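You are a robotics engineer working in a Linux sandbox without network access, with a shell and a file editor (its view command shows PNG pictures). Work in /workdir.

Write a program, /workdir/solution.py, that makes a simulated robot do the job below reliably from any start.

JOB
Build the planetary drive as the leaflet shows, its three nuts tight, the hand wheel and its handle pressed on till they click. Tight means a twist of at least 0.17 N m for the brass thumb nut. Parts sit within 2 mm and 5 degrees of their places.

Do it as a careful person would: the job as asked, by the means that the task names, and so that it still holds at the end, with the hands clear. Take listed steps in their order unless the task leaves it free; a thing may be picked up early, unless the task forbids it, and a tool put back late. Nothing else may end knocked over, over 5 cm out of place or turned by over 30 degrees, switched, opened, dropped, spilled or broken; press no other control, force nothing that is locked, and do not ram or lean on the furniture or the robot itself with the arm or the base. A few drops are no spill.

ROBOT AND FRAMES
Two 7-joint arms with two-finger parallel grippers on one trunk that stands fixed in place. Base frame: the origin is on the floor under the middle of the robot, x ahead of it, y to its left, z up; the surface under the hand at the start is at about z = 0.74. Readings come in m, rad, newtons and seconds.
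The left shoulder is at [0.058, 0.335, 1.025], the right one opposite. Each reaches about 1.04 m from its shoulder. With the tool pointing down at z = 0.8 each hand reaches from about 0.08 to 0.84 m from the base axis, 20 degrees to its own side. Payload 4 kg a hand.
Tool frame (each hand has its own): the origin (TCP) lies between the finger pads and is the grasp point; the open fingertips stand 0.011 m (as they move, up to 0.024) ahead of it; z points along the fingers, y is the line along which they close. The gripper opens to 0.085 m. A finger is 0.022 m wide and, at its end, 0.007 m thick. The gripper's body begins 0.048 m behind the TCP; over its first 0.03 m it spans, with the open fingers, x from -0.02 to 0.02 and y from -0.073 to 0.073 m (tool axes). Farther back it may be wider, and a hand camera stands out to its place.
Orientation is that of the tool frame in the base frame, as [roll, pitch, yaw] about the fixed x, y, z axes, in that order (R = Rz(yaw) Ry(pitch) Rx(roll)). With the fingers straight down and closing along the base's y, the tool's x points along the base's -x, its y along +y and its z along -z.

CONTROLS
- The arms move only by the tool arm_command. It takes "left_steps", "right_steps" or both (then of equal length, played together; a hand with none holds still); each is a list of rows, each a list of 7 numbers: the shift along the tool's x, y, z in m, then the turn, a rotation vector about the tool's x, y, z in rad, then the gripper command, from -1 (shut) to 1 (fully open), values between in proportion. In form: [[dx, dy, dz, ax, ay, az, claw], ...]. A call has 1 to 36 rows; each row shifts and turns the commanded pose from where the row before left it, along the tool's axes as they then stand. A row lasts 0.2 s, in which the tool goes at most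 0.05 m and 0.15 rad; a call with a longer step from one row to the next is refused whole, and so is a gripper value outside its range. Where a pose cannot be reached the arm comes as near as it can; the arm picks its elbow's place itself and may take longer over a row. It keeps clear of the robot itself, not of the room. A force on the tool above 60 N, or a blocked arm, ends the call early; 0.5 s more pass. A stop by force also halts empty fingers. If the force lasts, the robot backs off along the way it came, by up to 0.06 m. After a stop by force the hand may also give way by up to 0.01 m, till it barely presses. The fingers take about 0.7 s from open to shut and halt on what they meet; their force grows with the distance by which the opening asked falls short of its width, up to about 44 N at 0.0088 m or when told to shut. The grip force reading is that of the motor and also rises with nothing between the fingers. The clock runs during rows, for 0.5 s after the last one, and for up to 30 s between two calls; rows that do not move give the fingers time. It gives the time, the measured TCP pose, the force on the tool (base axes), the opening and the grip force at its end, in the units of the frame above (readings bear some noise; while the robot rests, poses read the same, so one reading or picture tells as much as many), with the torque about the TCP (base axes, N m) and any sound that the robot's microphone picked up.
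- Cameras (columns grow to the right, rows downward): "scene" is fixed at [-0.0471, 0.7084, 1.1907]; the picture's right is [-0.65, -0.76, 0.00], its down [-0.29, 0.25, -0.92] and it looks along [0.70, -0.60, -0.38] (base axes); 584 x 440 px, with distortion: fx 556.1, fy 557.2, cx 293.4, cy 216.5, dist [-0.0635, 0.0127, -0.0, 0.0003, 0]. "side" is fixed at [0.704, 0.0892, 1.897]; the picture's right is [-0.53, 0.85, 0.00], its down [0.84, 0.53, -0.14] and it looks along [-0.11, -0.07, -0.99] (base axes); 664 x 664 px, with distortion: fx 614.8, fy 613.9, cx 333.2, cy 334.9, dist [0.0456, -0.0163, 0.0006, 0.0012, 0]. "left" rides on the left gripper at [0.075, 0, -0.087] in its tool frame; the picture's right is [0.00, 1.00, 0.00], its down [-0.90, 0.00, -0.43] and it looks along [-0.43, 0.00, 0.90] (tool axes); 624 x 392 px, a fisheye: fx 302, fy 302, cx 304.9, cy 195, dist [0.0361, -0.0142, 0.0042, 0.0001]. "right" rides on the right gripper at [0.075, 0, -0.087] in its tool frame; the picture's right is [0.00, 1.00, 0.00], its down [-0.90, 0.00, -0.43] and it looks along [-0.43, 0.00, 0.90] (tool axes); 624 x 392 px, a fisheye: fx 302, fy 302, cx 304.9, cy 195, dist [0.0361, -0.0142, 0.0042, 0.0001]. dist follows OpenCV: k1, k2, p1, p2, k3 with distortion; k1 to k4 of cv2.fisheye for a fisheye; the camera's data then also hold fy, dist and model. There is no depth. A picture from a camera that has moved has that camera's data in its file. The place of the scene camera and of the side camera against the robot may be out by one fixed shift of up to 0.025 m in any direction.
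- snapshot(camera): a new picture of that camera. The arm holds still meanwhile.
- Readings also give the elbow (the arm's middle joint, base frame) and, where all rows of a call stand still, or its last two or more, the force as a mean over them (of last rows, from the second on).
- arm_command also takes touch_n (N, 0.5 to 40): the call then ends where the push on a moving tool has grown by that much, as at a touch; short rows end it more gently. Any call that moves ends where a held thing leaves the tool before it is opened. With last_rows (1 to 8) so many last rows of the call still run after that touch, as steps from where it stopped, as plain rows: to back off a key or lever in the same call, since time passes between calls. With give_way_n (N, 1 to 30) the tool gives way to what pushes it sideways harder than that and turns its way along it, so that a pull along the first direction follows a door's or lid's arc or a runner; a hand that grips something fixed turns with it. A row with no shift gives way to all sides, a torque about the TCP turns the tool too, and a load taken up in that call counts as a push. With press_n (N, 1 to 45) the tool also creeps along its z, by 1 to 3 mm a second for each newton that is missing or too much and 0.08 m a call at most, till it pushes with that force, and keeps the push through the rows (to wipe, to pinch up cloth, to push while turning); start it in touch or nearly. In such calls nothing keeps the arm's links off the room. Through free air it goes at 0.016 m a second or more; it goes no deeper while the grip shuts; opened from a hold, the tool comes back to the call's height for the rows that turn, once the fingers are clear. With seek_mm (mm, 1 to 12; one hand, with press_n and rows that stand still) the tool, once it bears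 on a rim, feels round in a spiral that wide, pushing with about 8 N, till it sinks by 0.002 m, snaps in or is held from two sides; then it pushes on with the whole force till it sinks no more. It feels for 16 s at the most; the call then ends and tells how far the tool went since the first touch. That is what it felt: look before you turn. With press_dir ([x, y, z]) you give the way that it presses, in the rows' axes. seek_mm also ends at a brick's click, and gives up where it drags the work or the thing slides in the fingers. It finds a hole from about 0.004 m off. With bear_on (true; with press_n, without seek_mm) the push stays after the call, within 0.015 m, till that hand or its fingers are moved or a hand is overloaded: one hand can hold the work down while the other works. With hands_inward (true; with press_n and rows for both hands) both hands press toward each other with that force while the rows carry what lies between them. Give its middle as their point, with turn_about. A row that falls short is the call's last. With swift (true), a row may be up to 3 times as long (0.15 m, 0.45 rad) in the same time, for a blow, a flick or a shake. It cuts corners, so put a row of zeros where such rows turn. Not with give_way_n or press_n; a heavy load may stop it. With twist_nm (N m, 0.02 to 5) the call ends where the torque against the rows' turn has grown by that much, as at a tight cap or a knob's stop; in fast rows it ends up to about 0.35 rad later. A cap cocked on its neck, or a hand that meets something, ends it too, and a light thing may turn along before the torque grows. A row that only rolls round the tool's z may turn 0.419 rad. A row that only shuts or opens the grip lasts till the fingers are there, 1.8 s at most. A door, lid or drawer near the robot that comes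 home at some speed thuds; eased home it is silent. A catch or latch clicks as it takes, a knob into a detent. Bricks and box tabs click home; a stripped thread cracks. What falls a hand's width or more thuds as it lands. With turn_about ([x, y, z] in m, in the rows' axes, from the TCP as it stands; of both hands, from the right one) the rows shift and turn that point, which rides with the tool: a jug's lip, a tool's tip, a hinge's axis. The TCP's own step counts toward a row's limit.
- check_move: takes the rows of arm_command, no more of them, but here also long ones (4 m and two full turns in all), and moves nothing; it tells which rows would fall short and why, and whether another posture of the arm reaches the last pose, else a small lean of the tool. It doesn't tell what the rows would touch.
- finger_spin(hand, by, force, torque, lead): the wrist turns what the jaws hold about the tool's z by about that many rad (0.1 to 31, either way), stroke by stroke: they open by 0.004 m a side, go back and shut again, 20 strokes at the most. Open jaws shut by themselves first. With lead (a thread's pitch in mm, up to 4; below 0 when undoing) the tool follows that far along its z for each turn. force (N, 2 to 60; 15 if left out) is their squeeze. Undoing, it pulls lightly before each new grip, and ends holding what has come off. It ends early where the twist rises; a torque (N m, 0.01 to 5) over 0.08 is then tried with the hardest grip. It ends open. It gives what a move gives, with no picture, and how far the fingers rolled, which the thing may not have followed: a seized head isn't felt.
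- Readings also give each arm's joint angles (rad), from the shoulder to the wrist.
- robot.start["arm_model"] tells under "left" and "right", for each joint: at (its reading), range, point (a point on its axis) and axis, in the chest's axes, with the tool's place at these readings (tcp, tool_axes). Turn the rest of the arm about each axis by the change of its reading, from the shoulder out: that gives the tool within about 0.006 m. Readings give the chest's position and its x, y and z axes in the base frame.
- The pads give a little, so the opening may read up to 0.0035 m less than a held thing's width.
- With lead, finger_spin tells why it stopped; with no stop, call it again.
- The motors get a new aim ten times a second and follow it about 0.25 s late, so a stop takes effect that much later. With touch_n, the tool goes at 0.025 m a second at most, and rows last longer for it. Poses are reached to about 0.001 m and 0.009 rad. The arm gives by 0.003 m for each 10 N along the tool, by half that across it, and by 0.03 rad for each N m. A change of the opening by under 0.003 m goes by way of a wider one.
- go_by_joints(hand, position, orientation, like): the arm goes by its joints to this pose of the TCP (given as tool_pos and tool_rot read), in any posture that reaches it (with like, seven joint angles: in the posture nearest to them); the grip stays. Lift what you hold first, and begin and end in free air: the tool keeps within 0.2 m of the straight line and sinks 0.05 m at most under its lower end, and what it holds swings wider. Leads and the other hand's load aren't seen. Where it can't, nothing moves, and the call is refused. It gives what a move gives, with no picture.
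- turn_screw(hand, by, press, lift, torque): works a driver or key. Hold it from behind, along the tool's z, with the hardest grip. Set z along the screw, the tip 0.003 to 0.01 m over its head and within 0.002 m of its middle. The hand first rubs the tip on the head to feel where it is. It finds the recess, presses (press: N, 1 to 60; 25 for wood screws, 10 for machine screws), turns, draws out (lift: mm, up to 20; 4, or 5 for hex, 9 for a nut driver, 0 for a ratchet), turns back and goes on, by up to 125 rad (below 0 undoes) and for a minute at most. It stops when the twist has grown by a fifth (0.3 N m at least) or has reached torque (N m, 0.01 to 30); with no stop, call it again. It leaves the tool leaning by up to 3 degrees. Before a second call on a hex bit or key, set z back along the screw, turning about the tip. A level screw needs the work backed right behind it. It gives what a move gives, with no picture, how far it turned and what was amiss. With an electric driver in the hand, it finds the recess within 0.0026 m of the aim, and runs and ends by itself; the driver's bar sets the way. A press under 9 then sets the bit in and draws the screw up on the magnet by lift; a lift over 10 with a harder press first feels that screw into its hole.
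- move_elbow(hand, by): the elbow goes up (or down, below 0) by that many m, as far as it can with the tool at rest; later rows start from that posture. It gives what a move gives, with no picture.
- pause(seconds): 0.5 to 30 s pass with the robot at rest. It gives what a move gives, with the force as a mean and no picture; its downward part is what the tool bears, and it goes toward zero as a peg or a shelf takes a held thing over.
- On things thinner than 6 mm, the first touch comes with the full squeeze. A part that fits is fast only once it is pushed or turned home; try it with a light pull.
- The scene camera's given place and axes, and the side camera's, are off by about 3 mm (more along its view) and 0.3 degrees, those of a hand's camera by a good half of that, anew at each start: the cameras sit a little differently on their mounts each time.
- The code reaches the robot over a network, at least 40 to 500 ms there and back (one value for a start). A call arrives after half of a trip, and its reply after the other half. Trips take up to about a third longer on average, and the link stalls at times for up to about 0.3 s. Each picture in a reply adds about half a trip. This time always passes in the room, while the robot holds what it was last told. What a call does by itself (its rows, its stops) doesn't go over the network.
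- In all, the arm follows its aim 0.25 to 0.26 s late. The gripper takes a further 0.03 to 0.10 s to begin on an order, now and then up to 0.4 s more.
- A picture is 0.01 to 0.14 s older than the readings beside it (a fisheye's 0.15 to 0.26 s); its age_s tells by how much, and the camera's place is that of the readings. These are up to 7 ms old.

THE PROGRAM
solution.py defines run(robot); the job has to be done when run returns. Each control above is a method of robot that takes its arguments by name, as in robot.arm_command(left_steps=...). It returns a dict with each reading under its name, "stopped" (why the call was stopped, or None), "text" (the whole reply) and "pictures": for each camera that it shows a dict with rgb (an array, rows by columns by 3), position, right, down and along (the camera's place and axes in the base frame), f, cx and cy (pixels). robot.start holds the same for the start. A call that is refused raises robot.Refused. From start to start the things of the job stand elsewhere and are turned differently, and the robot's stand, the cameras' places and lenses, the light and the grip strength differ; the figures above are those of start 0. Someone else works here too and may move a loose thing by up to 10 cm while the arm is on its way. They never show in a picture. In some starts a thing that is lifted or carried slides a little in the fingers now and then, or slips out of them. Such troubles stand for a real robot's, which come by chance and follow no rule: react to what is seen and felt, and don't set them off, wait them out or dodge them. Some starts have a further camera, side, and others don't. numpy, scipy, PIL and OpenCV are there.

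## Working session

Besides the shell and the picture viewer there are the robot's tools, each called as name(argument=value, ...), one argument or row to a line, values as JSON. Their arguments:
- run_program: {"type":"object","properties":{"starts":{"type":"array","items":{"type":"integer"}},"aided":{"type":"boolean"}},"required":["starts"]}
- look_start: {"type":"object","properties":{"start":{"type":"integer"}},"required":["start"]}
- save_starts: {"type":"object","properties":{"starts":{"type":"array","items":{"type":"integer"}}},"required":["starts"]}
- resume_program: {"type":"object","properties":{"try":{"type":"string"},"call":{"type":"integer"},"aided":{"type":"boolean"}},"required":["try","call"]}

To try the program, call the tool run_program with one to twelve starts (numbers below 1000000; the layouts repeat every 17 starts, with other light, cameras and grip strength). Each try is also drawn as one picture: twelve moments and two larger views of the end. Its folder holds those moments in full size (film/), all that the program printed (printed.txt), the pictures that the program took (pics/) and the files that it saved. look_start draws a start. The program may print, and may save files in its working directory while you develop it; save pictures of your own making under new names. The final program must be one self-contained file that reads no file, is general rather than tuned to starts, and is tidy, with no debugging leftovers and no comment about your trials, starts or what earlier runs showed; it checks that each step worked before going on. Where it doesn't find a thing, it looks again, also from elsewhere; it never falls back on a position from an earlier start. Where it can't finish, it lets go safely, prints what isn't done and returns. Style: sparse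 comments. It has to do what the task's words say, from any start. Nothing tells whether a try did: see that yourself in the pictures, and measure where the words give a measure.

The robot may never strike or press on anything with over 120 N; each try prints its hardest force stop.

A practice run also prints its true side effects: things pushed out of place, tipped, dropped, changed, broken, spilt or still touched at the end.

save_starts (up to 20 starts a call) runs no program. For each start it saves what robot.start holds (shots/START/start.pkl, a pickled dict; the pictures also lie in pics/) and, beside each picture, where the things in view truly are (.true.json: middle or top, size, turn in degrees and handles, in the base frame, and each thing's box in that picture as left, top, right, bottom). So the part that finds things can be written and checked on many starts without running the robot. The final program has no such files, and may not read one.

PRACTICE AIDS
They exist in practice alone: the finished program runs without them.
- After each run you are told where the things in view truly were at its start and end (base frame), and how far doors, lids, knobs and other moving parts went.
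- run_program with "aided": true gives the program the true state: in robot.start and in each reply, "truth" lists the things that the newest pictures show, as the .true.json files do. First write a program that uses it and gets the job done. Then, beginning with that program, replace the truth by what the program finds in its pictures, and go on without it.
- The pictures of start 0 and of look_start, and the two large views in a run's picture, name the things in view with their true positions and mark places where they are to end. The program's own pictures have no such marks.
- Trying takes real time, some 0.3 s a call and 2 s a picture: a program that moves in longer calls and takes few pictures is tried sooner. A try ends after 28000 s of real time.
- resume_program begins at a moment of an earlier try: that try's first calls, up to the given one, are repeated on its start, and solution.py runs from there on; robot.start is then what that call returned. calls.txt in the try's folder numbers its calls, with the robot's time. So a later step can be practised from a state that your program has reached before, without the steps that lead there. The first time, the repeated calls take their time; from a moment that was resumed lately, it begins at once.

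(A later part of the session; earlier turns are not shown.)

run_program(
  starts=[52,119],
  aided=true,
)

```text
start 52: the program ran to its end; ended at 314 s after 290 calls; force stops 0; side effects: none; picture: runs/050_start52/film.png
truly, at the start (base frame, m): ball bearing middle [0.734, -0.114, 0.744], turned -53.0 degrees; ball bearing middle [0.31, -0.272, 0.744], turned -156.0 degrees; pulley carrier middle [0.513, 0.395, 0.758], turned 99.0 degrees; sun carrier middle [0.714, 0.002, 0.761], turned -137.0 degrees; ring gear middle [0.516, 0.198, 0.752], turned 117.0 degrees; planet gear middle [0.8, -0.314, 0.749], turned -35.0 degrees; planet gear middle [0.797, -0.072, 0.749], turned 168.0 degrees; planet gear middle [0.569, -0.217, 0.749], turned -111.0 degrees; ring gear middle [0.729, 0.186, 0.752], turned -102.0 degrees; planet gear middle [0.48, -0.018, 0.749], turned 116.0 degrees; planet gear middle [0.503, -0.163, 0.749], turned 71.0 degrees; planet gear middle [0.706, -0.393, 0.749], turned 117.0 degrees; sun gear middle [0.679, -0.144, 0.765], turned 158.0 degrees; bearing bridge middle [0.816, 0.367, 0.746], turned -72.0 degrees; brass thumb nut middle [0.375, -0.273, 0.747], turned 55.0 degrees; brass thumb nut middle [0.918, -0.31, 0.747], turned 64.0 degrees
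truly, at the end (base frame, m): ball bearing middle [0.734, -0.114, 0.744], turned -53.0 degrees; ball bearing middle [0.31, -0.272, 0.744], turned -156.0 degrees; pulley carrier middle [0.513, 0.395, 0.758], turned 99.0 degrees; sun carrier middle [0.714, 0.002, 0.761], turned -137.0 degrees; ring gear middle [0.516, 0.198, 0.752], turned 117.0 degrees; planet gear middle [0.8, -0.314, 0.749], turned -35.0 degrees; planet gear middle [0.797, -0.072, 0.749], turned 168.0 degrees; planet gear middle [0.569, -0.217, 0.749], turned -111.0 degrees; ring gear middle [0.729, 0.186, 0.752], turned -102.0 degrees; planet gear middle [0.48, -0.018, 0.749], turned 116.0 degrees; planet gear middle [0.503, -0.163, 0.749], turned 71.0 degrees; planet gear middle [0.706, -0.393, 0.749], turned 117.0 degrees; sun gear middle [0.679, -0.144, 0.765], turned 158.0 degrees; bearing bridge middle [0.816, 0.367, 0.746], turned -72.0 degrees; brass thumb nut middle [0.375, -0.273, 0.747], turned 55.0 degrees; brass thumb nut middle [0.918, -0.31, 0.747], turned 64.0 degrees

start 119: the program ran to its end; ended at 332 s after 295 calls; force stops 0; side effects: none; picture: runs/050_start119/film.png
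truly, at the start (base frame, m): ball bearing middle [0.509, -0.032, 0.744], turned 148.0 degrees; ball bearing middle [0.714, -0.407, 0.744], turned -123.0 degrees; pulley carrier middle [0.524, 0.461, 0.758], turned 170.0 degrees; sun carrier middle [0.763, -0.18, 0.761], turned 162.0 degrees; ring gear middle [0.53, 0.215, 0.752], turned -14.0 degrees; planet gear middle [0.553, -0.172, 0.749], turned 59.0 degrees; planet gear middle [0.497, 0.077, 0.749], turned 150.0 degrees; planet gear middle [0.507, -0.287, 0.749], turned 26.0 degrees; ring gear middle [0.726, 0.253, 0.752], turned -69.0 degrees; planet gear middle [0.559, 0.098, 0.749], turned -92.0 degrees; planet gear middle [0.794, 0.051, 0.749], turned 85.0 degrees; planet gear middle [0.568, -0.364, 0.749], turned -60.0 degrees; sun gear middle [0.636, -0.25, 0.765], turned -54.0 degrees; bearing bridge middle [0.66, 0.44, 0.746], turned 94.0 degrees; brass thumb nut middle [0.93, -0.317, 0.747], turned 84.0 degrees; brass thumb nut middle [0.84, -0.241, 0.747], turned -47.0 degrees
truly, at the end (base frame, m): ball bearing middle [0.509, -0.032, 0.744], turned 148.0 degrees; ball bearing middle [0.714, -0.407, 0.744], turned -123.0 degrees; pulley carrier middle [0.524, 0.461, 0.758], turned 170.0 degrees; sun carrier middle [0.763, -0.18, 0.761], turned 162.0 degrees; ring gear middle [0.53, 0.215, 0.752], turned -14.0 degrees; planet gear middle [0.553, -0.172, 0.749], turned 59.0 degrees; planet gear middle [0.497, 0.077, 0.749], turned 150.0 degrees; planet gear middle [0.507, -0.287, 0.749], turned 26.0 degrees; ring gear middle [0.726, 0.253, 0.752], turned -69.0 degrees; planet gear middle [0.559, 0.098, 0.749], turned -92.0 degrees; planet gear middle [0.794, 0.051, 0.749], turned 85.0 degrees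; planet gear middle [0.568, -0.364, 0.749], turned -60.0 degrees; sun gear middle [0.636, -0.25, 0.765], turned -54.0 degrees; bearing bridge middle [0.66, 0.44, 0.746], turned 94.0 degrees; brass thumb nut middle [0.93, -0.317, 0.747], turned 84.0 degrees; brass thumb nut middle [0.84, -0.241, 0.747], turned -47.0 degrees
```

```bash
cd /workdir; for s in 52 119; do grep "CASE\|hold fixed\|TROUBLE\|gripped" runs/050_start$s/log.txt | sed 's/^\[[^]]*\]//; s/moved.*; free/free/; s/F \[.*//' | tr -d '\n' | sed 's/gripped/\n/g' | tr -s ' '; echo; done
```

```text
 
 18.7 err [ 1.2 -0.1 -0.3] CASE 0 12 hold fixed [-0.2 0.1 0. ] [-0. 0. -0.] 0.60; free [-0.2 0.1 -0.1] [ 0.1 -0.5 -0. ] 0.60; 
 18.5 err [ 0.5 -0.1 -0.1] CASE 0 7 hold fixed [-0. -0.1 0. ] [-0. -0. 0.] 0.55; free [ 0.1 -0.1 -0.3] [ 0.5 -0.8 -0. ] 0.57; 
 18.4 err [ 1.2 0. -0.1] CASE 0 4 hold fixed [ 0.3 1. -0. ] [0. 0. 0.] 0.41; free [ 0.5 1.4 -0.4] [-3.4 -1.2 0. ] 0.60; 
 18.4 err [-0.7 -0.2 -0.5] CASE 1.5 12 hold fixed [-0.2 1.5 -0. ] [ 0. -0. -0.] 0.61; free [-0.2 1.5 -0.2] [ 0.2 -0.8 0. ] 0.62; 
 18.4 err [0.7 0.1 0.1] CASE 1.5 7 hold fixed [-0.1 1.4 -0. ] [0. 0. 0.] 0.57; free [-0. 1.5 -0.1] [ 0.2 -0.5 0. ] 0.57; 
 18.5 err [-0.1 -0.8 0.9] CASE 1.5 4 hold fixed [-0. 1.3 0. ] [0. 0. 0.] 0.51; free [ 0. 1.4 -0.2] [ 0.7 -0.9 -0. ] 0.54; 
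 18.4 err [-0.4 -0.1 0.9] CASE -1.5 12 hold fixed [-0.4 -1.3 -0. ] [0. 0. 0.] 0.62; free [-0.5 -1.4 0.1] [-0.4 -0.2 -0. ] 0.65; 
 18.4 err [-0.2 0.2 -0.1] CASE -1.5 7 hold fixed [ 0. -1.2 0. ] [-0. 0. 0.] 0.54; free [ 0.2 -1.2 -0.4] [-0.2 -0.8 -0. ] 0.59; 
 18.4 err [ 0.1 -0.6 -0.2] CASE -1.5 4 hold fixed [ 0.3 -1.2 0. ] [0. 0. 0.] 0.52; free [ 0.4 -1.3 -0.4] [-0.4 -1.1 -0. ] 0.56; 
 18.2 err [0.9 0. 0. ] CASE 2.5 12 hold fixed [ 0.5 -0.1 0. ] [ 0. -0. 0.] 0.23; free [ 0.3 2.7 -0.1] [-0.1 -0.5 -0. ] 0.66; 
 18.2 err [ 0. -0.3 -0.6] CASE 2.5 7 hold fixed [-0.5 -0.6 -0. ] [ 0. -0. 0.] 0.23; free [-0.5 2.5 -0.1] [ 0.3 -0.7 0. ] 0.55; 
 18.5 err [ 0.1 0.2 -0.3] CASE 2.5 4 hold fixed [-0.2 0.2 -0. ] [-0. 0. 0.] 0.25; free [ 0.6 3.1 -0.7] [-1.2 -0.7 -0. ] 0.53; 
 18.3 err [ 0.2 -0.6 0.3] CASE -2.5 12 hold fixed [-0.3 -2.5 -0. ] [-0. 0. 0.] 0.62; free [-0.3 -2.6 -0.1] [ 0.3 -0.3 0. ] 0.63; 
 18.3 err [ 0.3 -0.4 -0.5] CASE -2.5 7 hold fixed [-0.6 0.3 -0. ] [-0. 0. 0.] 0.20; free [ 0.2 -2.6 -0.3] [ 0.4 -0.9 0. ] 0.56; 
 18.4 err [ 0.7 -0.4 0.4] CASE -2.5 4 hold fixed [-0.4 0.8 -0. ] [ 0. -0. 0.] 0.21; free [ 0.1 -2.4 -0.4] [ 0.4 -1.2 0. ] 0.56; 
 18.4 err [ 0.3 -0.5 -0.1] CASE 3.5 12 hold fixed [0.2 0.5 0. ] [-0. 0. 0.] 0.21; free [ 0.1 3.5 -0.2] [ 0.5 -0.7 0. ] 0.63; 
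 18.3 err [ 0.6 -1. 1. ] CASE 3.5 7 hold fixed [-0.1 0.2 -0. ] [-0. 0. -0.] 0.20; free [ 0.1 3.6 -0.1] [ 0.1 -0.6 0. ] 0.60; 
 18.5 err [-0. -0.6 1.3] CASE 3.5 4 hold fixed [0.2 0.5 0. ] [-0. 0. 0.] 0.22; free [ 0.3 3.9 -0.4] [-0.5 -1.2 -0. ] 0.56;
 
 18.9 err [ 0.1 0.5 -0.9] CASE 0 12 hold fixed [-0.1 -0.2 0. ] [-0. -0. -0.] 0.52; free [-0.1 -0.2 -0.2] [-0. -0.9 0. ] 0.53; 
 18.7 err [ 0.5 0.3 -0.5] CASE 0 7 hold fixed [ 0.1 0. -0. ] [-0. -0. 0.] 0.45; free [ 0.3 0.1 -0.5] [-0.3 -1.1 0. ] 0.48; 
 18.2 err [ 1.3 -0.7 0.3] CASE 0 4 hold fixed [-0.2 -0.2 0. ] [0. 0. 0.] 0.40; free [-0. -0.3 -0.5] [ 0.8 -1.3 0. ] 0.42; 
 18.8 err [-0.5 0.6 -0.1] CASE 1.5 12 hold fixed [-0.4 1.3 0. ] [-0. -0. -0.] 0.55; free [-0.5 1.4 -0.2] [-0.3 -0.7 -0. ] 0.55; 
 18.6 err [-0.7 -0.1 0.5] CASE 1.5 7 hold fixed [-0.4 1.2 -0. ] [ 0. -0. 0.] 0.56; free [-0.3 1.2 -0.3] [ 0.8 -0.9 0. ] 0.60; 
 18.3 err [ 0.3 -0.1 -0.1] CASE 1.5 4 hold fixed [-0.5 1.2 -0. ] [-0. -0. 0.] 0.51; free [-0.4 1.3 -0.3] [ 0.7 -1.2 0. ] 0.54; 
 18.7 err [-0.3 1.3 -0.3] CASE -1.5 12 hold fixed [-0.1 -1.6 -0. ] [ 0. -0. 0.] 0.59; free [-0.1 -1.6 -0.2] [-0.1 -0.5 -0. ] 0.61; 
 18.4 err [0.1 0.6 0.3] CASE -1.5 7 hold fixed [ 0.3 -1.5 0. ] [ 0. -0. 0.] 0.55; free [ 0.3 -1.6 -0.2] [ 0. -0.7 0. ] 0.58; 
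 18.2 err [-0.3 -0.3 0. ] CASE -1.5 4 hold fixed [-0.3 -1.5 -0. ] [-0. 0. -0.] 0.47; free [-0.3 -1.6 -0.3] [ 0.1 -1.1 0. ] 0.51; 
 18.2 err [ 0.3 -1.3 -2.1] CASE 2.5 12 hold fixed [0.1 2.2 0. ] [ 0. -0. -0.] 0.55; free [0. 2.3 0. ] [ 0.8 -0.8 0. ] 0.61; 
 18.5 err [-0.3 -0.4 0.1] CASE 2.5 7 hold fixed [-0.6 2.2 -0. ] [-0. 0. 0.] 0.53; free [-0.6 2.3 -0.2] [ 0.4 -1. 0. ] 0.56; 
 18.3 err [-0.6 -0.3 0.2] CASE 2.5 4 hold fixed [0.1 2.2 0. ] [ 0. 0. -0.] 0.49; free [ 0.2 2.3 -0.4] [ 0.4 -1. 0. ] 0.54; 
 18.5 err [ 0.4 -0.3 0.8] CASE -2.5 12 hold fixed [ 0.2 -2.5 -0. ] [-0. -0. -0.] 0.56; free [ 0.3 -2.6 -0.2] [-0.3 -0.7 0. ] 0.60; 
 18.7 err [-0.2 0.2 0.2] CASE -2.5 7 hold fixed [ 0.1 -2.4 -0. ] [-0. -0. -0.] 0.53; free [-0. -2.5 -0.1] [ 0.4 -0.9 -0. ] 0.59; 
 18.5 err [-0.6 0.8 -0.3] CASE -2.5 4 hold fixed [-0.8 0.6 -0. ] [ 0. 0. -0.] 0.18; free [ 0. -2.7 -0.4] [ 0.7 -1. 0. ] 0.53; 
 18.3 err [ 1. 0.1 -0.1] CASE 3.5 12 hold fixed [ 0.3 0.1 -0. ] [-0. -0. 0.] 0.14; free [ 0.2 3.4 -0.1] [-0.1 -1. 0. ] 0.59; 
 18.4 err [ 0.3 -0.5 0.4] CASE 3.5 7 hold fixed [-0.8 0.1 -0. ] [-0. -0. 0.] 0.14; free [-0.4 3.3 -0.3] [ 0.1 -0.7 0. ] 0.56; 
 18.4 err [1.4 0.2 0.2] CASE 3.5 4 hold fixed [-0.1 -0.2 -0. ] [-0. -0. 0.] 0.14; free [-0.2 3.3 -0.3] [ 0.5 -1. 0. ] 0.52;
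```

```bash
cd /workdir; ls; ls bak | tail -20; diff -r src bak/src_049; wc -l src/* bak/final_049.py
```

```text
bak
dev
pics
runs
shots
solution.py
src
start0
final_041.py
final_044.py
final_049.py
src_020
src_025
src_026pre
src_027
src_032
src_036
src_038
src_039
src_040
src_042pre
src_043
src_044
src_049
diff -r src/i_hand.py bak/src_049/i_hand.py
147,149c147
<         # The pads meet only the handle's cap, so it may sit cocked between them.
<         roll = 0.1 if part.kind == 'handle' else 0.002
<         free = fit_in_hand(part.shape, view, max(fixed, moved, key=lambda f: f[1])[0], [1, 0.5, 1, roll, 0.03, spin])
---
>         free = fit_in_hand(part.shape, view, max(fixed, moved, key=lambda f: f[1])[0], [1, 0.5, 1, 0.002, 0.03, spin])
    95 src/a_core.py
   109 src/b_shapes.py
    62 src/c_parts.py
   167 src/d_vision.py
   430 src/e_find.py
   211 src/f_arm.py
   276 src/g_plan.py
   198 src/h_bench.py
   183 src/i_hand.py
   455 src/j_job.py
  2152 bak/final_049.py
  4338 total
```

```bash
cd /workdir; cp bak/final_049.py solution.py; sed -n 1,183p src/i_hand.py
```

```text
# ---------------------------------------------------------------- taking, carrying and setting down

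class Handler(Bench):
    def arm_costs(self):
        return [(arm, 0 if arm is self.active else 1.5) for arm in self.arms]

    def plan_direct(self, part, target):
        """(cost, (arm, grasp)) for taking the part to the target in one grip."""
        return best_grasp(self.arm_costs(), part, SLIGHT, self.obstacles(part),
                          lambda arm, H: target.best(arm, H, part.pose @ H)[0])

    def free_spots(self, part):
        points = self.obstacles(part)
        spots = np.mgrid[self.base.place[0] - 300:self.base.place[0] - 60:20, -240:330:20].reshape(2, -1).T
        room = cKDTree(points[::3, :2]).query(spots)[0] - part.shape.radius
        cost = np.linalg.norm(spots - self.base.place[:2] + [150, 0], axis=1) + 8 * np.maximum(55 - room, 0)
        spots = spots[np.argsort(cost)][room[np.argsort(cost)] > 20][:40:4]
        across = np.array([not part.standing, 0.0, 0.0])
        return [Target(part.width, alike('nut', upright(*spot, TABLE))[::2], 20, points, across=across) for spot in spots]

    def plan_relay(self, part):
        """(cost, (arm, grasp)) for moving the part to a spot that is handier."""
        spots = self.free_spots(part)
        return best_grasp(self.arm_costs(), part, STEEP, self.obstacles(part),
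                          lambda arm, H: self.best_spot(arm, H, part.pose @ H, spots)[0])

    @staticmethod
    def best_spot(arm, grasp, start, spots):
        for rank, spot in enumerate(spots):
            cost, goal = spot.best(arm, grasp, start)
            if goal is not None:
                return cost + 0.3 * rank, goal
        return np.inf, None

    def fetch(self, kind, target):
        """Takes a part of this kind in a grip that serves for the target. Gives the arm that holds it."""
        for _ in range(6):
            parts = [p for p in self.loose if p.kind == kind]
            if not parts:
                raise Trouble(f'no {kind} in sight')
            plans = [(*self.plan_direct(p, target), p) for p in parts]
            cost, choice, part = min(plans, key=lambda plan: plan[0])
            log('direct', [float(round(p[0], 1)) for p in plans])
            if cost > 9:
                plans = [(*self.plan_relay(p), p) for p in parts]
                relay = min(plans, key=lambda plan: plan[0])
                log('relay', [float(round(p[0], 1)) for p in plans])
                if relay[0] + 6 < cost:
                    if self.pick(relay[2], *relay[1]):
                        self.set_down(relay[1][0])
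                    continue
            if choice is None:
                if not self.stand_up(part):
                    break
            elif self.pick(part, *choice):
                return choice[0]
        raise Trouble(f'the {kind} stays out of reach')

    def pick(self, part, arm, grasp):
        """False where a close look shows the part turned so far that the grip has to be planned anew."""
        T, before = part.pose @ grasp, part.pose
        log('pick', part.kind, arm.side, np.round(part.place), 'yaw', round(arm.yaw_and_lean(T)[0], 2), 'lean', round(np.degrees(leaning(T) / 15)))
        self.travel(arm, self.clear_above(arm, shifted(T, max(30, part.shape.height - 5) * UP), 12), opening=85)
        if not self.sight(part, [arm.look()]):
            raise Trouble(f'the {part.kind} is not where it was')
        turn = yaw_of(inverse(before) @ part.pose)
        if PERIOD[part.kind] > TOOTH and abs(turn) > 0.1:
            return False
        T = part.pose @ upright(0, 0, 0, -turn * (PERIOD[part.kind] == TOOTH)) @ grasp
        depth = TABLE + part.shape.height - hand_corners(T, part.width)[:, 2].min()
        self.seize(part, arm, T, UP * np.clip(depth + 4, 12, 22))
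        return True

    def seize(self, part, arm, T, lead):
        """Comes down to T shifted by `lead`, goes on to T, grips the part and lifts it."""
        start, way = shifted(T, lead), lead / np.linalg.norm(lead)
        arm.move(arm.leaned(shifted(start, (arm.aim[2, 3] - start[2, 3]) * UP)), opening=part.width + SPARE, rest=1)
        arm.move(start)
        arm.settle(start, 1.2, 2)
        arm.move(shifted(arm.aim, way * (way @ (T - arm.tool)[:3, 3])), touch_n=5)
        if way @ (arm.tool - T)[:3, 3] > 2.5 and arm.reply['stopped']:
            raise Trouble(f'the fingers met something over the {part.kind}')
        arm.grip(0)
        log(f'  gripped {arm.opening:.1f} err {np.round(arm.tool[:3, 3] - T[:3, 3], 1)} F {arm.force} G {arm.squeeze}')
        if abs(arm.opening - part.width + 1) > (3 if part.standing else 5.5):
            raise Trouble(f'the {part.kind} is not between the fingers')
        hold = inverse(arm.tool) @ part.pose
        pad = apply(inverse(arm.tool) @ T, [0, 0, fingertip(part.width)])
        square = rot(np.cross(hold[:3, 2], hold[:3, 2] * [1, 0, 1]))
        arm.held, arm.hold = part, frame(pad * [1, 0, 1], square) @ shifted(hold, -pad)
        self.lift(arm, 25)

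    def stand_up(self, part):
        """Puts a part on a free spot, as upright as one grip allows. False where the fingers cannot get at it."""
        for grips in (righting(part), pinches(part)):
            untried = (g for g in grips if all(np.linalg.norm((g[1] - T) * [20, 20, 20, 1]) > 15 for T in self.misses))
            choice = best_rescue(self.arm_costs(), part, untried, self.obstacles(part))
            if choice:
                break
        else:
            return False
        if part in self.built:
            self.built.remove(part)
            self.loose.append(part)
        arm, T, part.width, lead = choice
        log('stand up', part.kind, arm.side, np.round(part.place), f'tilt {np.degrees(tilt_of(part.pose)):.0f} wound {arm.wound(T):.1f} lean {np.degrees(leaning(T) / 15):.0f} width', part.width)
        self.travel(arm, self.clear_above(arm, shifted(T, lead + 10 * UP), 8), part.width + SPARE)
        self.misses.append(T)
        self.seize(part, arm, T, lead)
        self.misses.clear()
        self.set_down(arm)
        return True

    def free_hand(self):
        """Leaves the working hand empty and clear of the work."""
        arm = self.active
        if arm.has_lost():
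            self.loose.remove(arm.held)
            arm.held = None
        elif not arm.held and arm.asked < arm.opening - 1:
            arm.grip(min(arm.opening + 8, 85))
        arm.untangle()
        if arm.tool[2, 3] < TABLE + 150:
            self.lift(arm, 35)
        if arm.held:
            self.set_down(arm)

    def lift(self, arm, by):
        if not arm.move(arm.leaned(shifted(arm.aim, by * UP)), speed=120):
            raise arm.was_stopped()
        arm.trim()

    def check_hold(self, arm):
        """Measures how the part lies in the fingers."""
        part, view = arm.held, arm.look()
        if arm.has_lost():
            raise Trouble(f'the {part.kind} has slipped out')
        if part.kind == 'wheel':
            arm.hold = inverse(arm.tool) @ face_pin([view], arm.tool @ arm.hold)[0]
        T = arm.tool @ arm.hold
        turns = np.arange(-5, 6) * min(0.05, 1.5 / part.shape.radius) * bool(PERIOD[part.kind])
        axes = np.array([arm.tool[:3, 1], np.cross(arm.tool[:3, 1], T[:3, 2])])
        found = search(part.shape, [view], T, 4, np.unique(turns), axes=axes)[0]
        spin = 0.05 * bool(PERIOD[part.kind])
        fixed = fit_in_hand(part.shape, view, arm.hold, [1, 0.5, 0, 0, 0, spin])
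        moved = fit_in_hand(part.shape, view, inverse(arm.tool) @ found, [1, 0.5, 0, 0, 0, spin])
        # The pads meet only the handle's cap, so it may sit cocked between them.
        roll = 0.1 if part.kind == 'handle' else 0.002
        free = fit_in_hand(part.shape, view, max(fixed, moved, key=lambda f: f[1])[0], [1, 0.5, 1, roll, 0.03, spin])
        log('  hold', *(f'{name} {np.round(hold[:3, 3] - arm.hold[:3, 3], 1)} {np.round(np.degrees(rotvec(hold[:3, :3] @ arm.hold[:3, :3].T)), 1)} {score:.2f};' for name, (hold, score) in (('fixed', fixed), ('moved', moved), ('free', free))))
        fixed = moved if moved[1] > fixed[1] + 0.03 else fixed
        hold, score = free if part.kind in ('ring', 'bridge') or free[1] > fixed[1] + 0.08 else fixed
        if score > 0.3:
            arm.hold = hold

    def release(self, arm, pose):
        part = arm.held
        arm.grip(part.width + 6)
        part.pose, part.width, arm.held = pose, GRIPS[part.kind][1], None
        return part

    def set_down(self, arm):
        part, needed, standing = arm.held, upright_pitch(arm.hold), arm.held.standing
        spots = self.free_spots(part)
        for limit in np.radians([58, 50, 42, 34, 20]):
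            grasp = resting(part, arm.hold, np.clip(needed, -limit, limit))
            goal = self.best_spot(arm, grasp, arm.aim, spots)[1]
            if goal is not None and arm.can_follow(goal @ grasp):
                break
        else:
            raise Trouble(f'no room to set down the {part.kind}')
        T = goal @ grasp
        log('set down at', np.round(goal[:3, 3]), f'needed {np.degrees(needed):.0f} limit {np.degrees(limit):.0f} wound {arm.wound(T):.1f}')
        self.travel(arm, shifted(T, 12 * UP))
        arm.move(shifted(arm.aim, -UP * (arm.tool[2, 3] - T[2, 3] + 0.5)), touch_n=3)
        pose = arm.tool @ arm.hold
        log('  down', np.round(arm.tool[:3, 3] - T[:3, 3], 1), arm.reply['stopped'], arm.reply[arm.side + '_joint angles'])
        self.release(arm, upright(*pose[:2, 3], TABLE, yaw_of(pose)) if standing else shifted(pose, UP))
        self.lift(arm, apply(pose, part.shape.skin)[:, 2].max() - TABLE + 15)
        if not standing:
            self.look_round(self.circle(part.middle, 170), part.middle, 90)
```

```bash
cd /workdir; cat src/j_job.py
```

```text
# ---------------------------------------------------------------- the job

NUT_SEAT, THREAD, THREAD_LENGTH, FIRST_TURN = 87.4, 1.0, 6.2, 0.9
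CARRIER_YAW, WHEEL_YAW = np.pi / 3, -np.pi / 2
FASTENED = ('nut', 'wheel', 'handle')
# A part that lands on a rim is tried again this far to the side.
ASIDE = (0 * UP, 0 * UP, *polar(1.3, np.pi / 3 * np.array([0, 2, 4, 1, 3, 5])))


class Step:
    """`seat` gives the part's place. It first touches `rise` above that, and the hand lets go `short` above it."""

    def __init__(self, kind, seat, rise, put, finish=None, short=0.0):
        self.kind, self.seat, self.rise, self.put, self.finish, self.short = kind, seat, rise, put, finish, short


class Job(Handler):
    def __init__(self, robot):
        super().__init__(robot)
        self.steps, self.done, self.pin_aims = self.list_steps(), 0, cycle(ASIDE)

    def seat(self, height, radius=0.0, angle=0.0, yaw=0.0):
        return self.base.pose @ upright(*polar(radius, angle)[:2], height, yaw)

    def inward(self, T):
        return (self.base.place - T[:3, 3]) * [1, 1, 0] / PIN_CIRCLE

    def carrier(self):
        return [p for p in self.built if 'carrier' in p.kind][-1]

    def planets(self):
        return [p for p in self.built[self.built.index(self.carrier()):] if p.kind == 'planet']

    def carrier_turn(self):
        """How far the uppermost carrier is turned from where the leaflet has it; it turns four times as far as the one below."""
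        turn = 0.0
        for part in [p for p in self.built if 'carrier' in p.kind]:
            turn = 4 * turn + wrap(yaw_of(inverse(self.base.pose) @ part.pose) - CARRIER_YAW - 4 * turn, THIRD)
        return turn

    def list_steps(self):
        def planet(height):
            angles = CARRIER_YAW + self.carrier_turn() + np.array(SPOKES)
            seats = [self.seat(height, PIN_CIRCLE - 0.6, a, -2 * a - TOOTH / 2) for a in angles]
            return next(T for T in seats if all(apart(T[:3, 3], p.place) > 10 for p in self.planets()))

        def sun(height):
            nominal = CARRIER_YAW + 4 * self.carrier_turn()
            planets = [inverse(self.base.pose) @ p.pose for p in self.planets()]
            wanted = np.array([2 * np.arctan2(T[1, 3], T[0, 3]) - yaw_of(T) + TOOTH / 2 for T in planets])
            return self.seat(height, yaw=nominal + np.angle(np.exp(12j * (wanted - nominal)).sum()) / 12)

        def stage(height):
            return [Step('ring', lambda: self.seat(height), 94.5 - height, self.slide_on),
                    *(Step('planet', lambda: planet(height), 16.5, self.mesh) for _ in SPOKES)]

        return [
            Step('bearing', lambda: self.seat(9), 7.5, self.slide_on),
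            Step('pulley carrier', lambda: self.seat(10.5, yaw=CARRIER_YAW), 5.5, self.slide_on),
            *stage(30.2),
            Step('sun carrier', lambda: sun(30.2), 13.5, self.mesh),
            *stage(55.2),
            Step('sun', lambda: sun(55.2), 13.5, self.mesh, self.set_train),
            Step('bridge', lambda: self.seat(80.4), 25, self.slide_on),
            Step('bearing', lambda: self.seat(82.9), 22.5, self.slide_on, self.push_home, short=8.5),
            *(Step('nut', lambda a=a: self.seat(NUT_SEAT, STUD_CIRCLE, a), 9, self.start_thread, self.screw_down,
                   short=THREAD_LENGTH) for a in SPOKES),
            Step('wheel', lambda: self.seat(96.3, yaw=WHEEL_YAW), 8.5, self.press_on, self.find_pin),
            Step('handle', lambda: self.built[-1].pose @ upright(WHEEL_PIN, 0, 12), 15, self.press_on, self.set_wheel)]

    def target(self, step):
        kind, seat = step.kind, step.seat()
        across = {'planet': self.inward(seat), 'handle': seat[:3, 1]}.get(kind, np.zeros(3))
        return Target(GRIPS[kind][1], alike(kind, shifted(seat, step.short * UP)), step.rise - step.short,
                      self.obstacles(*self.loose), FIRST_TURN * (kind == 'nut'), across)

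    def fit(self, step):
        target = self.target(step)
        arm = self.fetch(step.kind, target)
        goal = target.best(arm, shifted(inverse(arm.hold), 1.5 * UP), arm.aim)[1]
        if goal is None:
            raise Trouble(f'the {step.kind} cannot be brought to its place in this grip')
        # A handle that misses its pin tips in the fingers and cranks the wheel, so it gets one try to a grip.
        for aside in [next(self.pin_aims)] if step.kind == 'handle' else ASIDE:
            self.bring(arm, shifted(goal, aside), target.rise)
            if step.put(arm, shifted(goal, aside)):
                break
            log('  ASIDE after', np.round(aside, 1))
        else:
            raise Trouble(f'the {step.kind} does not go into its place')
        part = self.release(arm, goal if step.kind == 'nut' else shifted(goal, -step.short * UP))
        self.loose.remove(part)
        self.built.append(part)
        if not self.inspect(arm) and step.kind not in FASTENED:
            self.built.pop()
            raise Trouble(f'the {part.kind} is not seated')

    def bring(self, arm, goal, rise):
        """Brings the held part just over where it first touches, `rise` above the goal."""
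        part = arm.held
        self.travel(arm, shifted(goal, (rise + 10) * UP) @ inverse(arm.hold))
        self.check_hold(arm)
        T = shifted(goal, (rise + 3) * UP) @ inverse(arm.hold)
        if not arm.move(T, speed=100):
            raise Trouble(f'the {part.kind} met something on the way down')
        holes = polar(STUD_CIRCLE, np.array(SPOKES)) if part.kind in ('ring', 'bridge') else [[0, 0, 0]]
        arm.settle(T, 0.5, points=apply(arm.hold, holes))
        log(f'  over seat: yaw {arm.yaw_and_lean(T)[0]:.2f} lean {np.degrees(leaning(T) / 15):.0f}', where(arm, goal))

    @staticmethod
    def above(arm, goal):
        return (arm.tool @ arm.hold)[2, 3] - goal[2, 3]

    def lower(self, arm, goal, force, beyond=4.0):
        arm.move(shifted(arm.aim, -UP * (self.above(arm, goal) + beyond)), touch_n=force)
        log('  lowered', where(arm, goal))
        if arm.has_lost():
            raise Trouble(f'the {arm.held.kind} has slipped out')

    def slide_on(self, arm, goal):
        self.lower(arm, goal, 10, 0.0 if arm.held.kind == 'bearing' and self.built else 4.0)
        return self.above(arm, goal) < 1.7

    def mesh(self, arm, goal):
        """Lowers a gear lightly, as the carriers tip easily. Where its teeth land on others, it is turned a little."""
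        for turn in (0, 0.13, -0.13, 0.26):
            if turn:
                by = 0.7 * self.inward(goal) + UP * (self.above(arm, goal) + 2)
                T = shifted(goal @ upright(0, 0, 0, turn), by) @ inverse(arm.hold)
                arm.move(T, speed=100)
                arm.settle(T, 0.6, 2)
            self.lower(arm, goal, 4, 0.0)
            if self.above(arm, goal) > 11.5 or 6 <= self.above(arm, goal) < 8.5:
                self.lower(arm, goal, 4, 0.0)
            if self.above(arm, goal) < 6:
                return True
        raise Trouble(f'the {arm.held.kind} does not mesh')

    def press_on(self, arm, goal):
        """Presses till the part clicks, but no further where it has landed on the rim."""
        for force in (12, 16, 20):
            self.lower(arm, goal, force, 10)
            if arm.heard('click', 'snap'):
                return True
            if self.above(arm, goal) > 5:
                break
        return False

    def start_thread(self, arm, goal):
        """Gives the nut a first turn and pulls lightly to feel whether the thread has taken."""
        self.lower(arm, goal, 5)
        arm.move(shifted(arm.aim, -1.5 * UP))
        arm.turn(inverse(arm.hold), FIRST_TURN, THREAD)
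        log('  turned', where(arm, goal))
        arm.move(shifted(arm.aim, 14 * UP), touch_n=6)
        log('  pulled', where(arm, goal))
        return self.above(arm, goal) < 2

    def inspect(self, arm):
        """Draws back from the last part built and tells whether it is seen in its place."""
        part = self.built[-1]
        self.lift(arm, max(TABLE + 135, part.place[2] + part.shape.height + 25) - (arm.aim[2, 3] - 24))
        arm.move(opening=85, rest=4)
        views = [arm.look()]
        seated = self.seated(part, views)
        if seated or part.kind == 'planet':
            self.follow_train(views)
        return seated

    def seated(self, part, views):
        if part.kind == 'wheel':
            part.pose = face_pin(views, part.pose)[0]
        elif PERIOD[part.kind] == TOOTH:
            part.pose = upright(*part.place, yaw_of(locate(part.kind, views, part.pose, 1.5, self.around(part))[0]))
        spread = 1, 1, 1, 0, 0, 0.1 * bool(PERIOD[part.kind])
        pose, score = fit_pose(part.shape, views, part.pose, spread, others=self.around(part))
        log(f'  built {part.kind} {np.round(pose[:3, 3] - part.place, 2)} yaw {np.degrees(yaw_of(inverse(part.pose) @ pose)):.1f} score {score:.2f}')
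        seated = score > 0.35 and np.linalg.norm(pose[:3, 3] - part.place) < 2.5
        if seated and part.kind == 'wheel':
            part.pose = upright(*pose[:2, 3], part.place[2], yaw_of(pose))
        return seated

    def around(self, *without):
        return [(p.shape, p.pose) for p in (self.base, *self.built, *self.fallen()) if p not in without]

    def follow_train(self, views, most=0.2):
        """The carrier turns freely; this finds how it and its planets stand now. False where it is gone."""
        if len(self.built) < 2 or any(p.kind == 'bridge' for p in self.built):
            return True
        carrier, planets = self.carrier(), self.planets()
        best = 0.0, 0.0
        for turn in np.arange(-most, most + 0.05, 0.1):
            swing = self.base.pose @ upright(0, 0, 0, turn) @ inverse(self.base.pose)
            others = self.around(carrier, *planets) + [(p.shape, swing @ p.pose) for p in planets]
            pose, score = fit_pose(carrier.shape, views, swing @ carrier.pose, (1, 1, 0, 0, 0, 0.1), others=others)
            best = max(best, (score - 0.1 * abs(turn), yaw_of(inverse(carrier.pose) @ pose)))
        if best[0] > 0.25:
            self.turn_train(best[1])
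        log(f'  carrier by {np.degrees(best[1]):.1f} to {np.degrees(self.carrier_turn()):.1f} score {best[0]:.2f}')
        if len(planets) == 3:
            found = [locate('planet', views, p.pose, 2.5, self.around(p)) for p in planets]
            arms = np.array([T[:2, 3] @ [1, 1j] for T, _ in found]), np.array([p.place[:2] @ [1, 1j] for p in planets])
            log('  planets', np.round([s for _, s in found], 2))
            if min(score for _, score in found) > 0.3:
                self.turn_train(np.angle(np.vdot(arms[1] - arms[1].mean(), arms[0])))
                for planet, (T, _) in zip(planets, found):
                    planet.pose = upright(*planet.place, yaw_of(T))
            log(f'  carrier to {np.degrees(self.carrier_turn()):.1f}')
        return best[0] > 0.22

    def turn_train(self, angle):
        for part in [p for p in self.built[:0:-1] if p.kind != 'ring']:
            swing = self.base.pose @ upright(0, 0, 0, angle) @ inverse(self.base.pose)
            part.pose = swing @ part.pose @ upright(0, 0, 0, angle * {'planet': -3, 'sun': 3}.get(part.kind, 0))
            angle /= 4 if 'carrier' in part.kind else 1

    def stroke(self, part, place, level):
        """The arm, the grasp, and the first and last yaw of the widest clockwise sweep in which it can hold the part."""
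        points, best = self.obstacles(part), (0,)
        for arm, penalty in self.arm_costs():
            yaws = arm.bearing(place) + arm.sign * np.arange(0.2, 5.15, 0.1)[::-arm.sign]
            for pitch in np.radians([0, 9, -9, 14, -14]):
                grasp, count = grasp_at((level - 7 * abs(pitch)) * UP, 0, pitch, part.width), 0
                for i, yaw in enumerate(yaws):
                    T = upright(*place, yaw) @ grasp
                    count = count + 1 if arm.reaches(T) and clearance(T, part.width + SPARE, points) > 2 else 0
                    if count > best[0] + penalty:
                        best = count, arm, grasp, yaws[i - count + 1], yaw
                if best[0] == len(yaws):
                    break
        if best[0] < 5:
            raise Trouble(f'no room to turn the {part.kind}')
        return best[1:]

    def handiest(self, poses, moves=(np.eye(4),)):
        """The arm and the one of these poses that is easiest for it, and that it also reaches after each of the moves."""
        options = [(penalty + leaning(T) + turning(arm, arm.aim, T), (arm, T)) for arm, penalty in self.arm_costs()
                   for T in poses if all(arm.reaches(move @ T) for move in moves)]
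        if not options:
            raise Trouble('the work is out of reach')
        return min(options, key=lambda option: option[0])[1]

    def reach_down(self, arm, T, opening):
        self.travel(arm, shifted(T, 22 * UP), opening)
        arm.settle(shifted(T, 22 * UP), 1.0, 2)
        return arm.move(shifted(arm.aim, -UP * (arm.tool[2, 3] - T[2, 3])), touch_n=5)

    def set_train(self):
        """Turns the sun gear till the planets stand between the studs, as on the leaflet."""
        sun = self.built[-1]
        for _ in range(3):
            if abs(self.carrier_turn()) < 0.035:
                return
            arm, grasp, first, last = self.stroke(sun, sun.place, 28)
            angle = np.clip(4 * self.carrier_turn() + 0.05 * np.sign(self.carrier_turn()), last - first, first - last)
            yaw = np.clip(arm.yaw_and_lean(arm.aim)[0], last + max(angle, 0), first + min(angle, 0))
            self.reach_down(arm, upright(*sun.place, yaw) @ grasp, sun.width + SPARE)
            arm.grip(sun.width - 5)
            before = arm.yaw_and_lean(arm.tool)[0]
            arm.turn(grasp, angle, twist_nm=0.15)
            self.turn_train((arm.yaw_and_lean(arm.tool)[0] - before) / 4)
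            arm.grip(sun.width + SPARE)
            self.inspect(arm)
        if abs(self.carrier_turn()) > 0.06:
            raise Trouble('the planets do not come to stand between the studs')

    def push_home(self):
        """The ribs keep the fingers from taking the bearing all the way, so their tips push it."""
        poses = [self.seat(0, yaw=yaw) @ grasp_at((self.built[-1].place[2] - TABLE + 7.8) * UP, 0, pitch, 14)
                 for pitch in (0, 0.1, -0.1) for yaw in np.pi / 6 + np.arange(6) * np.pi / 3]
        arm, T = self.handiest(poses)
        self.reach_down(arm, shifted(T, 3 * UP), 14)
        arm.move(shifted(arm.aim, -UP * (arm.tool[2, 3] - T[2, 3] + 6)), touch_n=12)
        high = arm.tool[2, 3] - T[2, 3]
        log('  pushed', np.round(arm.tool[:3, 3] - T[:3, 3], 1), arm.force)
        self.lift(arm, 35)
        if high > 2:
            raise Trouble('the bearing does not go down')

    def screw_down(self):
        nut, floor = self.built[-1], TABLE + NUT_SEAT
        arm, grasp, first, last = self.stroke(nut, [*nut.place[:2], floor], 9.0)
        log('  strokes', arm.side, round(leaning(grasp) / 15, 2), first, last)

        def poise(yaw):
            if abs(arm.yaw_and_lean(arm.aim)[0] - yaw) > 0.02:
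                arm.turn(grasp, arm.yaw_and_lean(arm.aim)[0] - yaw)
            arm.settle(upright(*nut.place[:2], max(nut.place[2] - 1, floor), yaw) @ grasp, 1.0, 4, height=1.2)

        def tighten(torque):
            poise((first + last) / 2 + 0.2)
            arm.read(self.robot.finger_spin(hand=arm.side, by=0.8, lead=THREAD, force=60, torque=torque))
            arm.aim, arm.asked = arm.tool, nut.width + SPARE
            return arm.stopped_by('twist')

        self.reach_down(arm, upright(*nut.place, first) @ grasp, nut.width + SPARE)
        pinch = 4.5
        for _ in range(int(50 / (first - last)) + 3):
            poise(first)
            arm.grip(nut.width - pinch)
            if arm.opening < nut.width - 2.5:
                raise Trouble('the nut is not between the fingers')
            pinch = np.clip(pinch * 19 / max(arm.squeeze, 1), 4.5, 12)
            free = arm.turn(grasp, first - last, THREAD * (nut.place[2] > floor + 1.5), twist_nm=0.1)
            nut.pose = shifted(nut.pose, UP * THREAD * (arm.yaw_and_lean(arm.tool)[0] - first) / (2 * np.pi))
            log(f'  stroke at {nut.place[2] - floor:.2f} tool {(arm.tool @ inverse(grasp))[2, 3] - floor:.1f} w {arm.opening:.1f} F {arm.force} G {arm.squeeze}')
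            arm.grip(nut.width + SPARE)
            left = nut.place[2] - floor
            if (not free or left < -0.5) and tighten(0.18):
                break
        else:
            raise Trouble('the nut does not get tight')
        log(f'  tight at {left:.2f}')
        if left > 2.5:
            raise Trouble('the nut jams above its seat')
        # For a margin; a weak grip slips before it gets there.
        tighten(0.25)
        nut.pose = upright(*nut.place[:2], floor)
        self.inspect(arm)

    def find_pin(self):
        self.seated(self.built[-1], self.circle(self.base.place, 170))

    def set_wheel(self):
        """Cranks the wheel till its handle stands as on the leaflet."""
        wheel, handle = self.built[-2:]
        places = [wheel.pose @ upright(x, y, 12) for x, y, _ in polar(WHEEL_PIN, np.arange(12) * TOOTH)]
        for _ in range(4):
            views = self.circle(self.base.place, 180)
            pose, score = max((locate('handle', views, T, 5, self.around(handle)) for T in places), key=lambda found: found[1])
            if score < 0.3:
                raise Trouble('the handle is not seen on the wheel')
            handle.pose = pose
            x, y, _ = handle.place - wheel.place
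            angle = wrap(np.arctan2(y, x) - yaw_of(self.base.pose) - WHEEL_YAW)
            log(f'  crank off {np.degrees(angle):.1f} radius {np.hypot(x, y):.1f} score {score:.2f}')
            if abs(angle) < 0.05:
                return
            swings = [wheel.pose @ upright(0, 0, 0, -turn) @ inverse(wheel.pose) for turn in np.linspace(0, angle, 7)]
            arm, T = self.handiest([pose @ grasp for grasp in grasps('handle', SLIGHT)], swings)
            self.reach_down(arm, T, handle.width + SPARE)
            arm.grip(handle.width - 4)
            arm.turn(inverse(wheel.pose) @ T, angle, touch_n=10)
            log('  cranked', arm.side, round(leaning(T) / 15, 2), arm.force, arm.squeeze)
            arm.grip(handle.width + SPARE)
            self.lift(arm, 30)
        raise Trouble('the handle does not come to stand as on the leaflet')

    def adopt(self, step, views):
        """Takes a part that is missing as built where it has fallen into its place."""
        part = Part(step.kind, step.seat())
        if self.seated(part, views) and colour_match(part.kind, views, part.pose) >= 0.4:
            self.built.append(part)
            self.follow_train(views)

    def uppermost(self):
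        """The parts that can be lifted off again."""
        top = [p for p in self.built[-1:] if p.place[2] < TABLE + 82]
        return self.planets() if top and top[0].kind == 'planet' else top

    def look_over(self, centre):
        views = self.circle(centre, 170)
        if apart(centre, self.base.place) > 120:
            return self.look_round(views, centre)
        self.follow_train(views, 1.0)
        step = self.steps[min(len(self.built), len(self.steps) - 1)]
        if step.kind == 'handle':
            self.seated(self.built[-1], views)
        if step.kind in self.missing() and step.kind not in FASTENED:
            self.adopt(step, views)
        self.look_round(views, centre)
        if self.missing():
            return
        if self.follow_train(views):
            self.built = [p for p in self.built if p not in self.uppermost() or self.seated(p, views)]
        else:
            del self.built[self.built.index(self.carrier()):]
        if self.missing():
            self.look_round(views, centre)

    def fallen(self):
        return [p for p in self.loose if not p.standing]

    def put_right(self, shift):
        """Looks over the places where something went wrong and stands up what has fallen.

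        Where that lies too deep in the drive, the parts over it come off first."""
        for _ in range(14):
            if self.mishaps:
                self.free_hand()
                while self.mishaps:
                    self.look_over(self.mishaps.pop())
                if self.missing():
                    self.comb(shift)
            if not self.fallen():
                return
            part = self.fallen()[0]
            over = []
            if apart(part.middle, self.base.place) < 70 + part.shape.radius:
                self.mishaps, over = [self.base.place], self.uppermost()
            if not any(map(self.stand_up, [part] + over)):
                self.misses.clear()
                raise Trouble(f'no way to grip the {part.kind}')
        raise Trouble(f'the {part.kind} does not stay upright')

    def advance(self):
        self.done = min(self.done, len(self.built))
        step = self.steps[self.done]
        if len(self.built) == self.done:
            self.fit(step)
        if step.finish:
            step.finish()
        self.done += 1

    def build(self):
        """Works through the steps. After trouble it goes on from what it then finds."""
        troubles = []
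        while self.done < len(self.steps):
            try:
                if not self.loose and not self.built:
                    self.survey()
                self.put_right((70, 0, -70)[len(troubles) % 3])
                self.advance()
            except Exception as trouble:
                log('TROUBLE', trouble if isinstance(trouble, Trouble) else _tb.format_exc())
                print(f'{self.steps[self.done].kind}: {trouble}')
                troubles.append(self.done)
                if troubles.count(self.done) == 8 or len(troubles) == 30:
                    raise
                place = apply(self.active.tool, [0, 0, 24])
                self.mishaps = [p for p in self.mishaps[-2:] if apart(p, place) > 50] + [place]

    def withdraw(self):
        """Lets go of whatever is held, at worst on what lies right below, and takes the hand clear."""
        arm = self.active
        for last in (False, False, False, True) * bool(arm):
            try:
                if last and arm.held:
                    arm.move(shifted(arm.aim, UP * (TABLE - arm.aim[2, 3])), touch_n=3)
                    self.release(arm, arm.tool @ arm.hold)
                self.free_hand()
                return self.park(arm)
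            except Exception as trouble:
                print(f'withdrawing: {trouble}')


def run(robot):
    job = Job(robot)
    try:
        job.build()
        print('The drive is built.')
    except Exception as trouble:
        log(_tb.format_exc())
        print(f'Stopped: {trouble}. Not done: {", ".join(step.kind for step in job.steps[job.done:])}.')
    job.withdraw()
```

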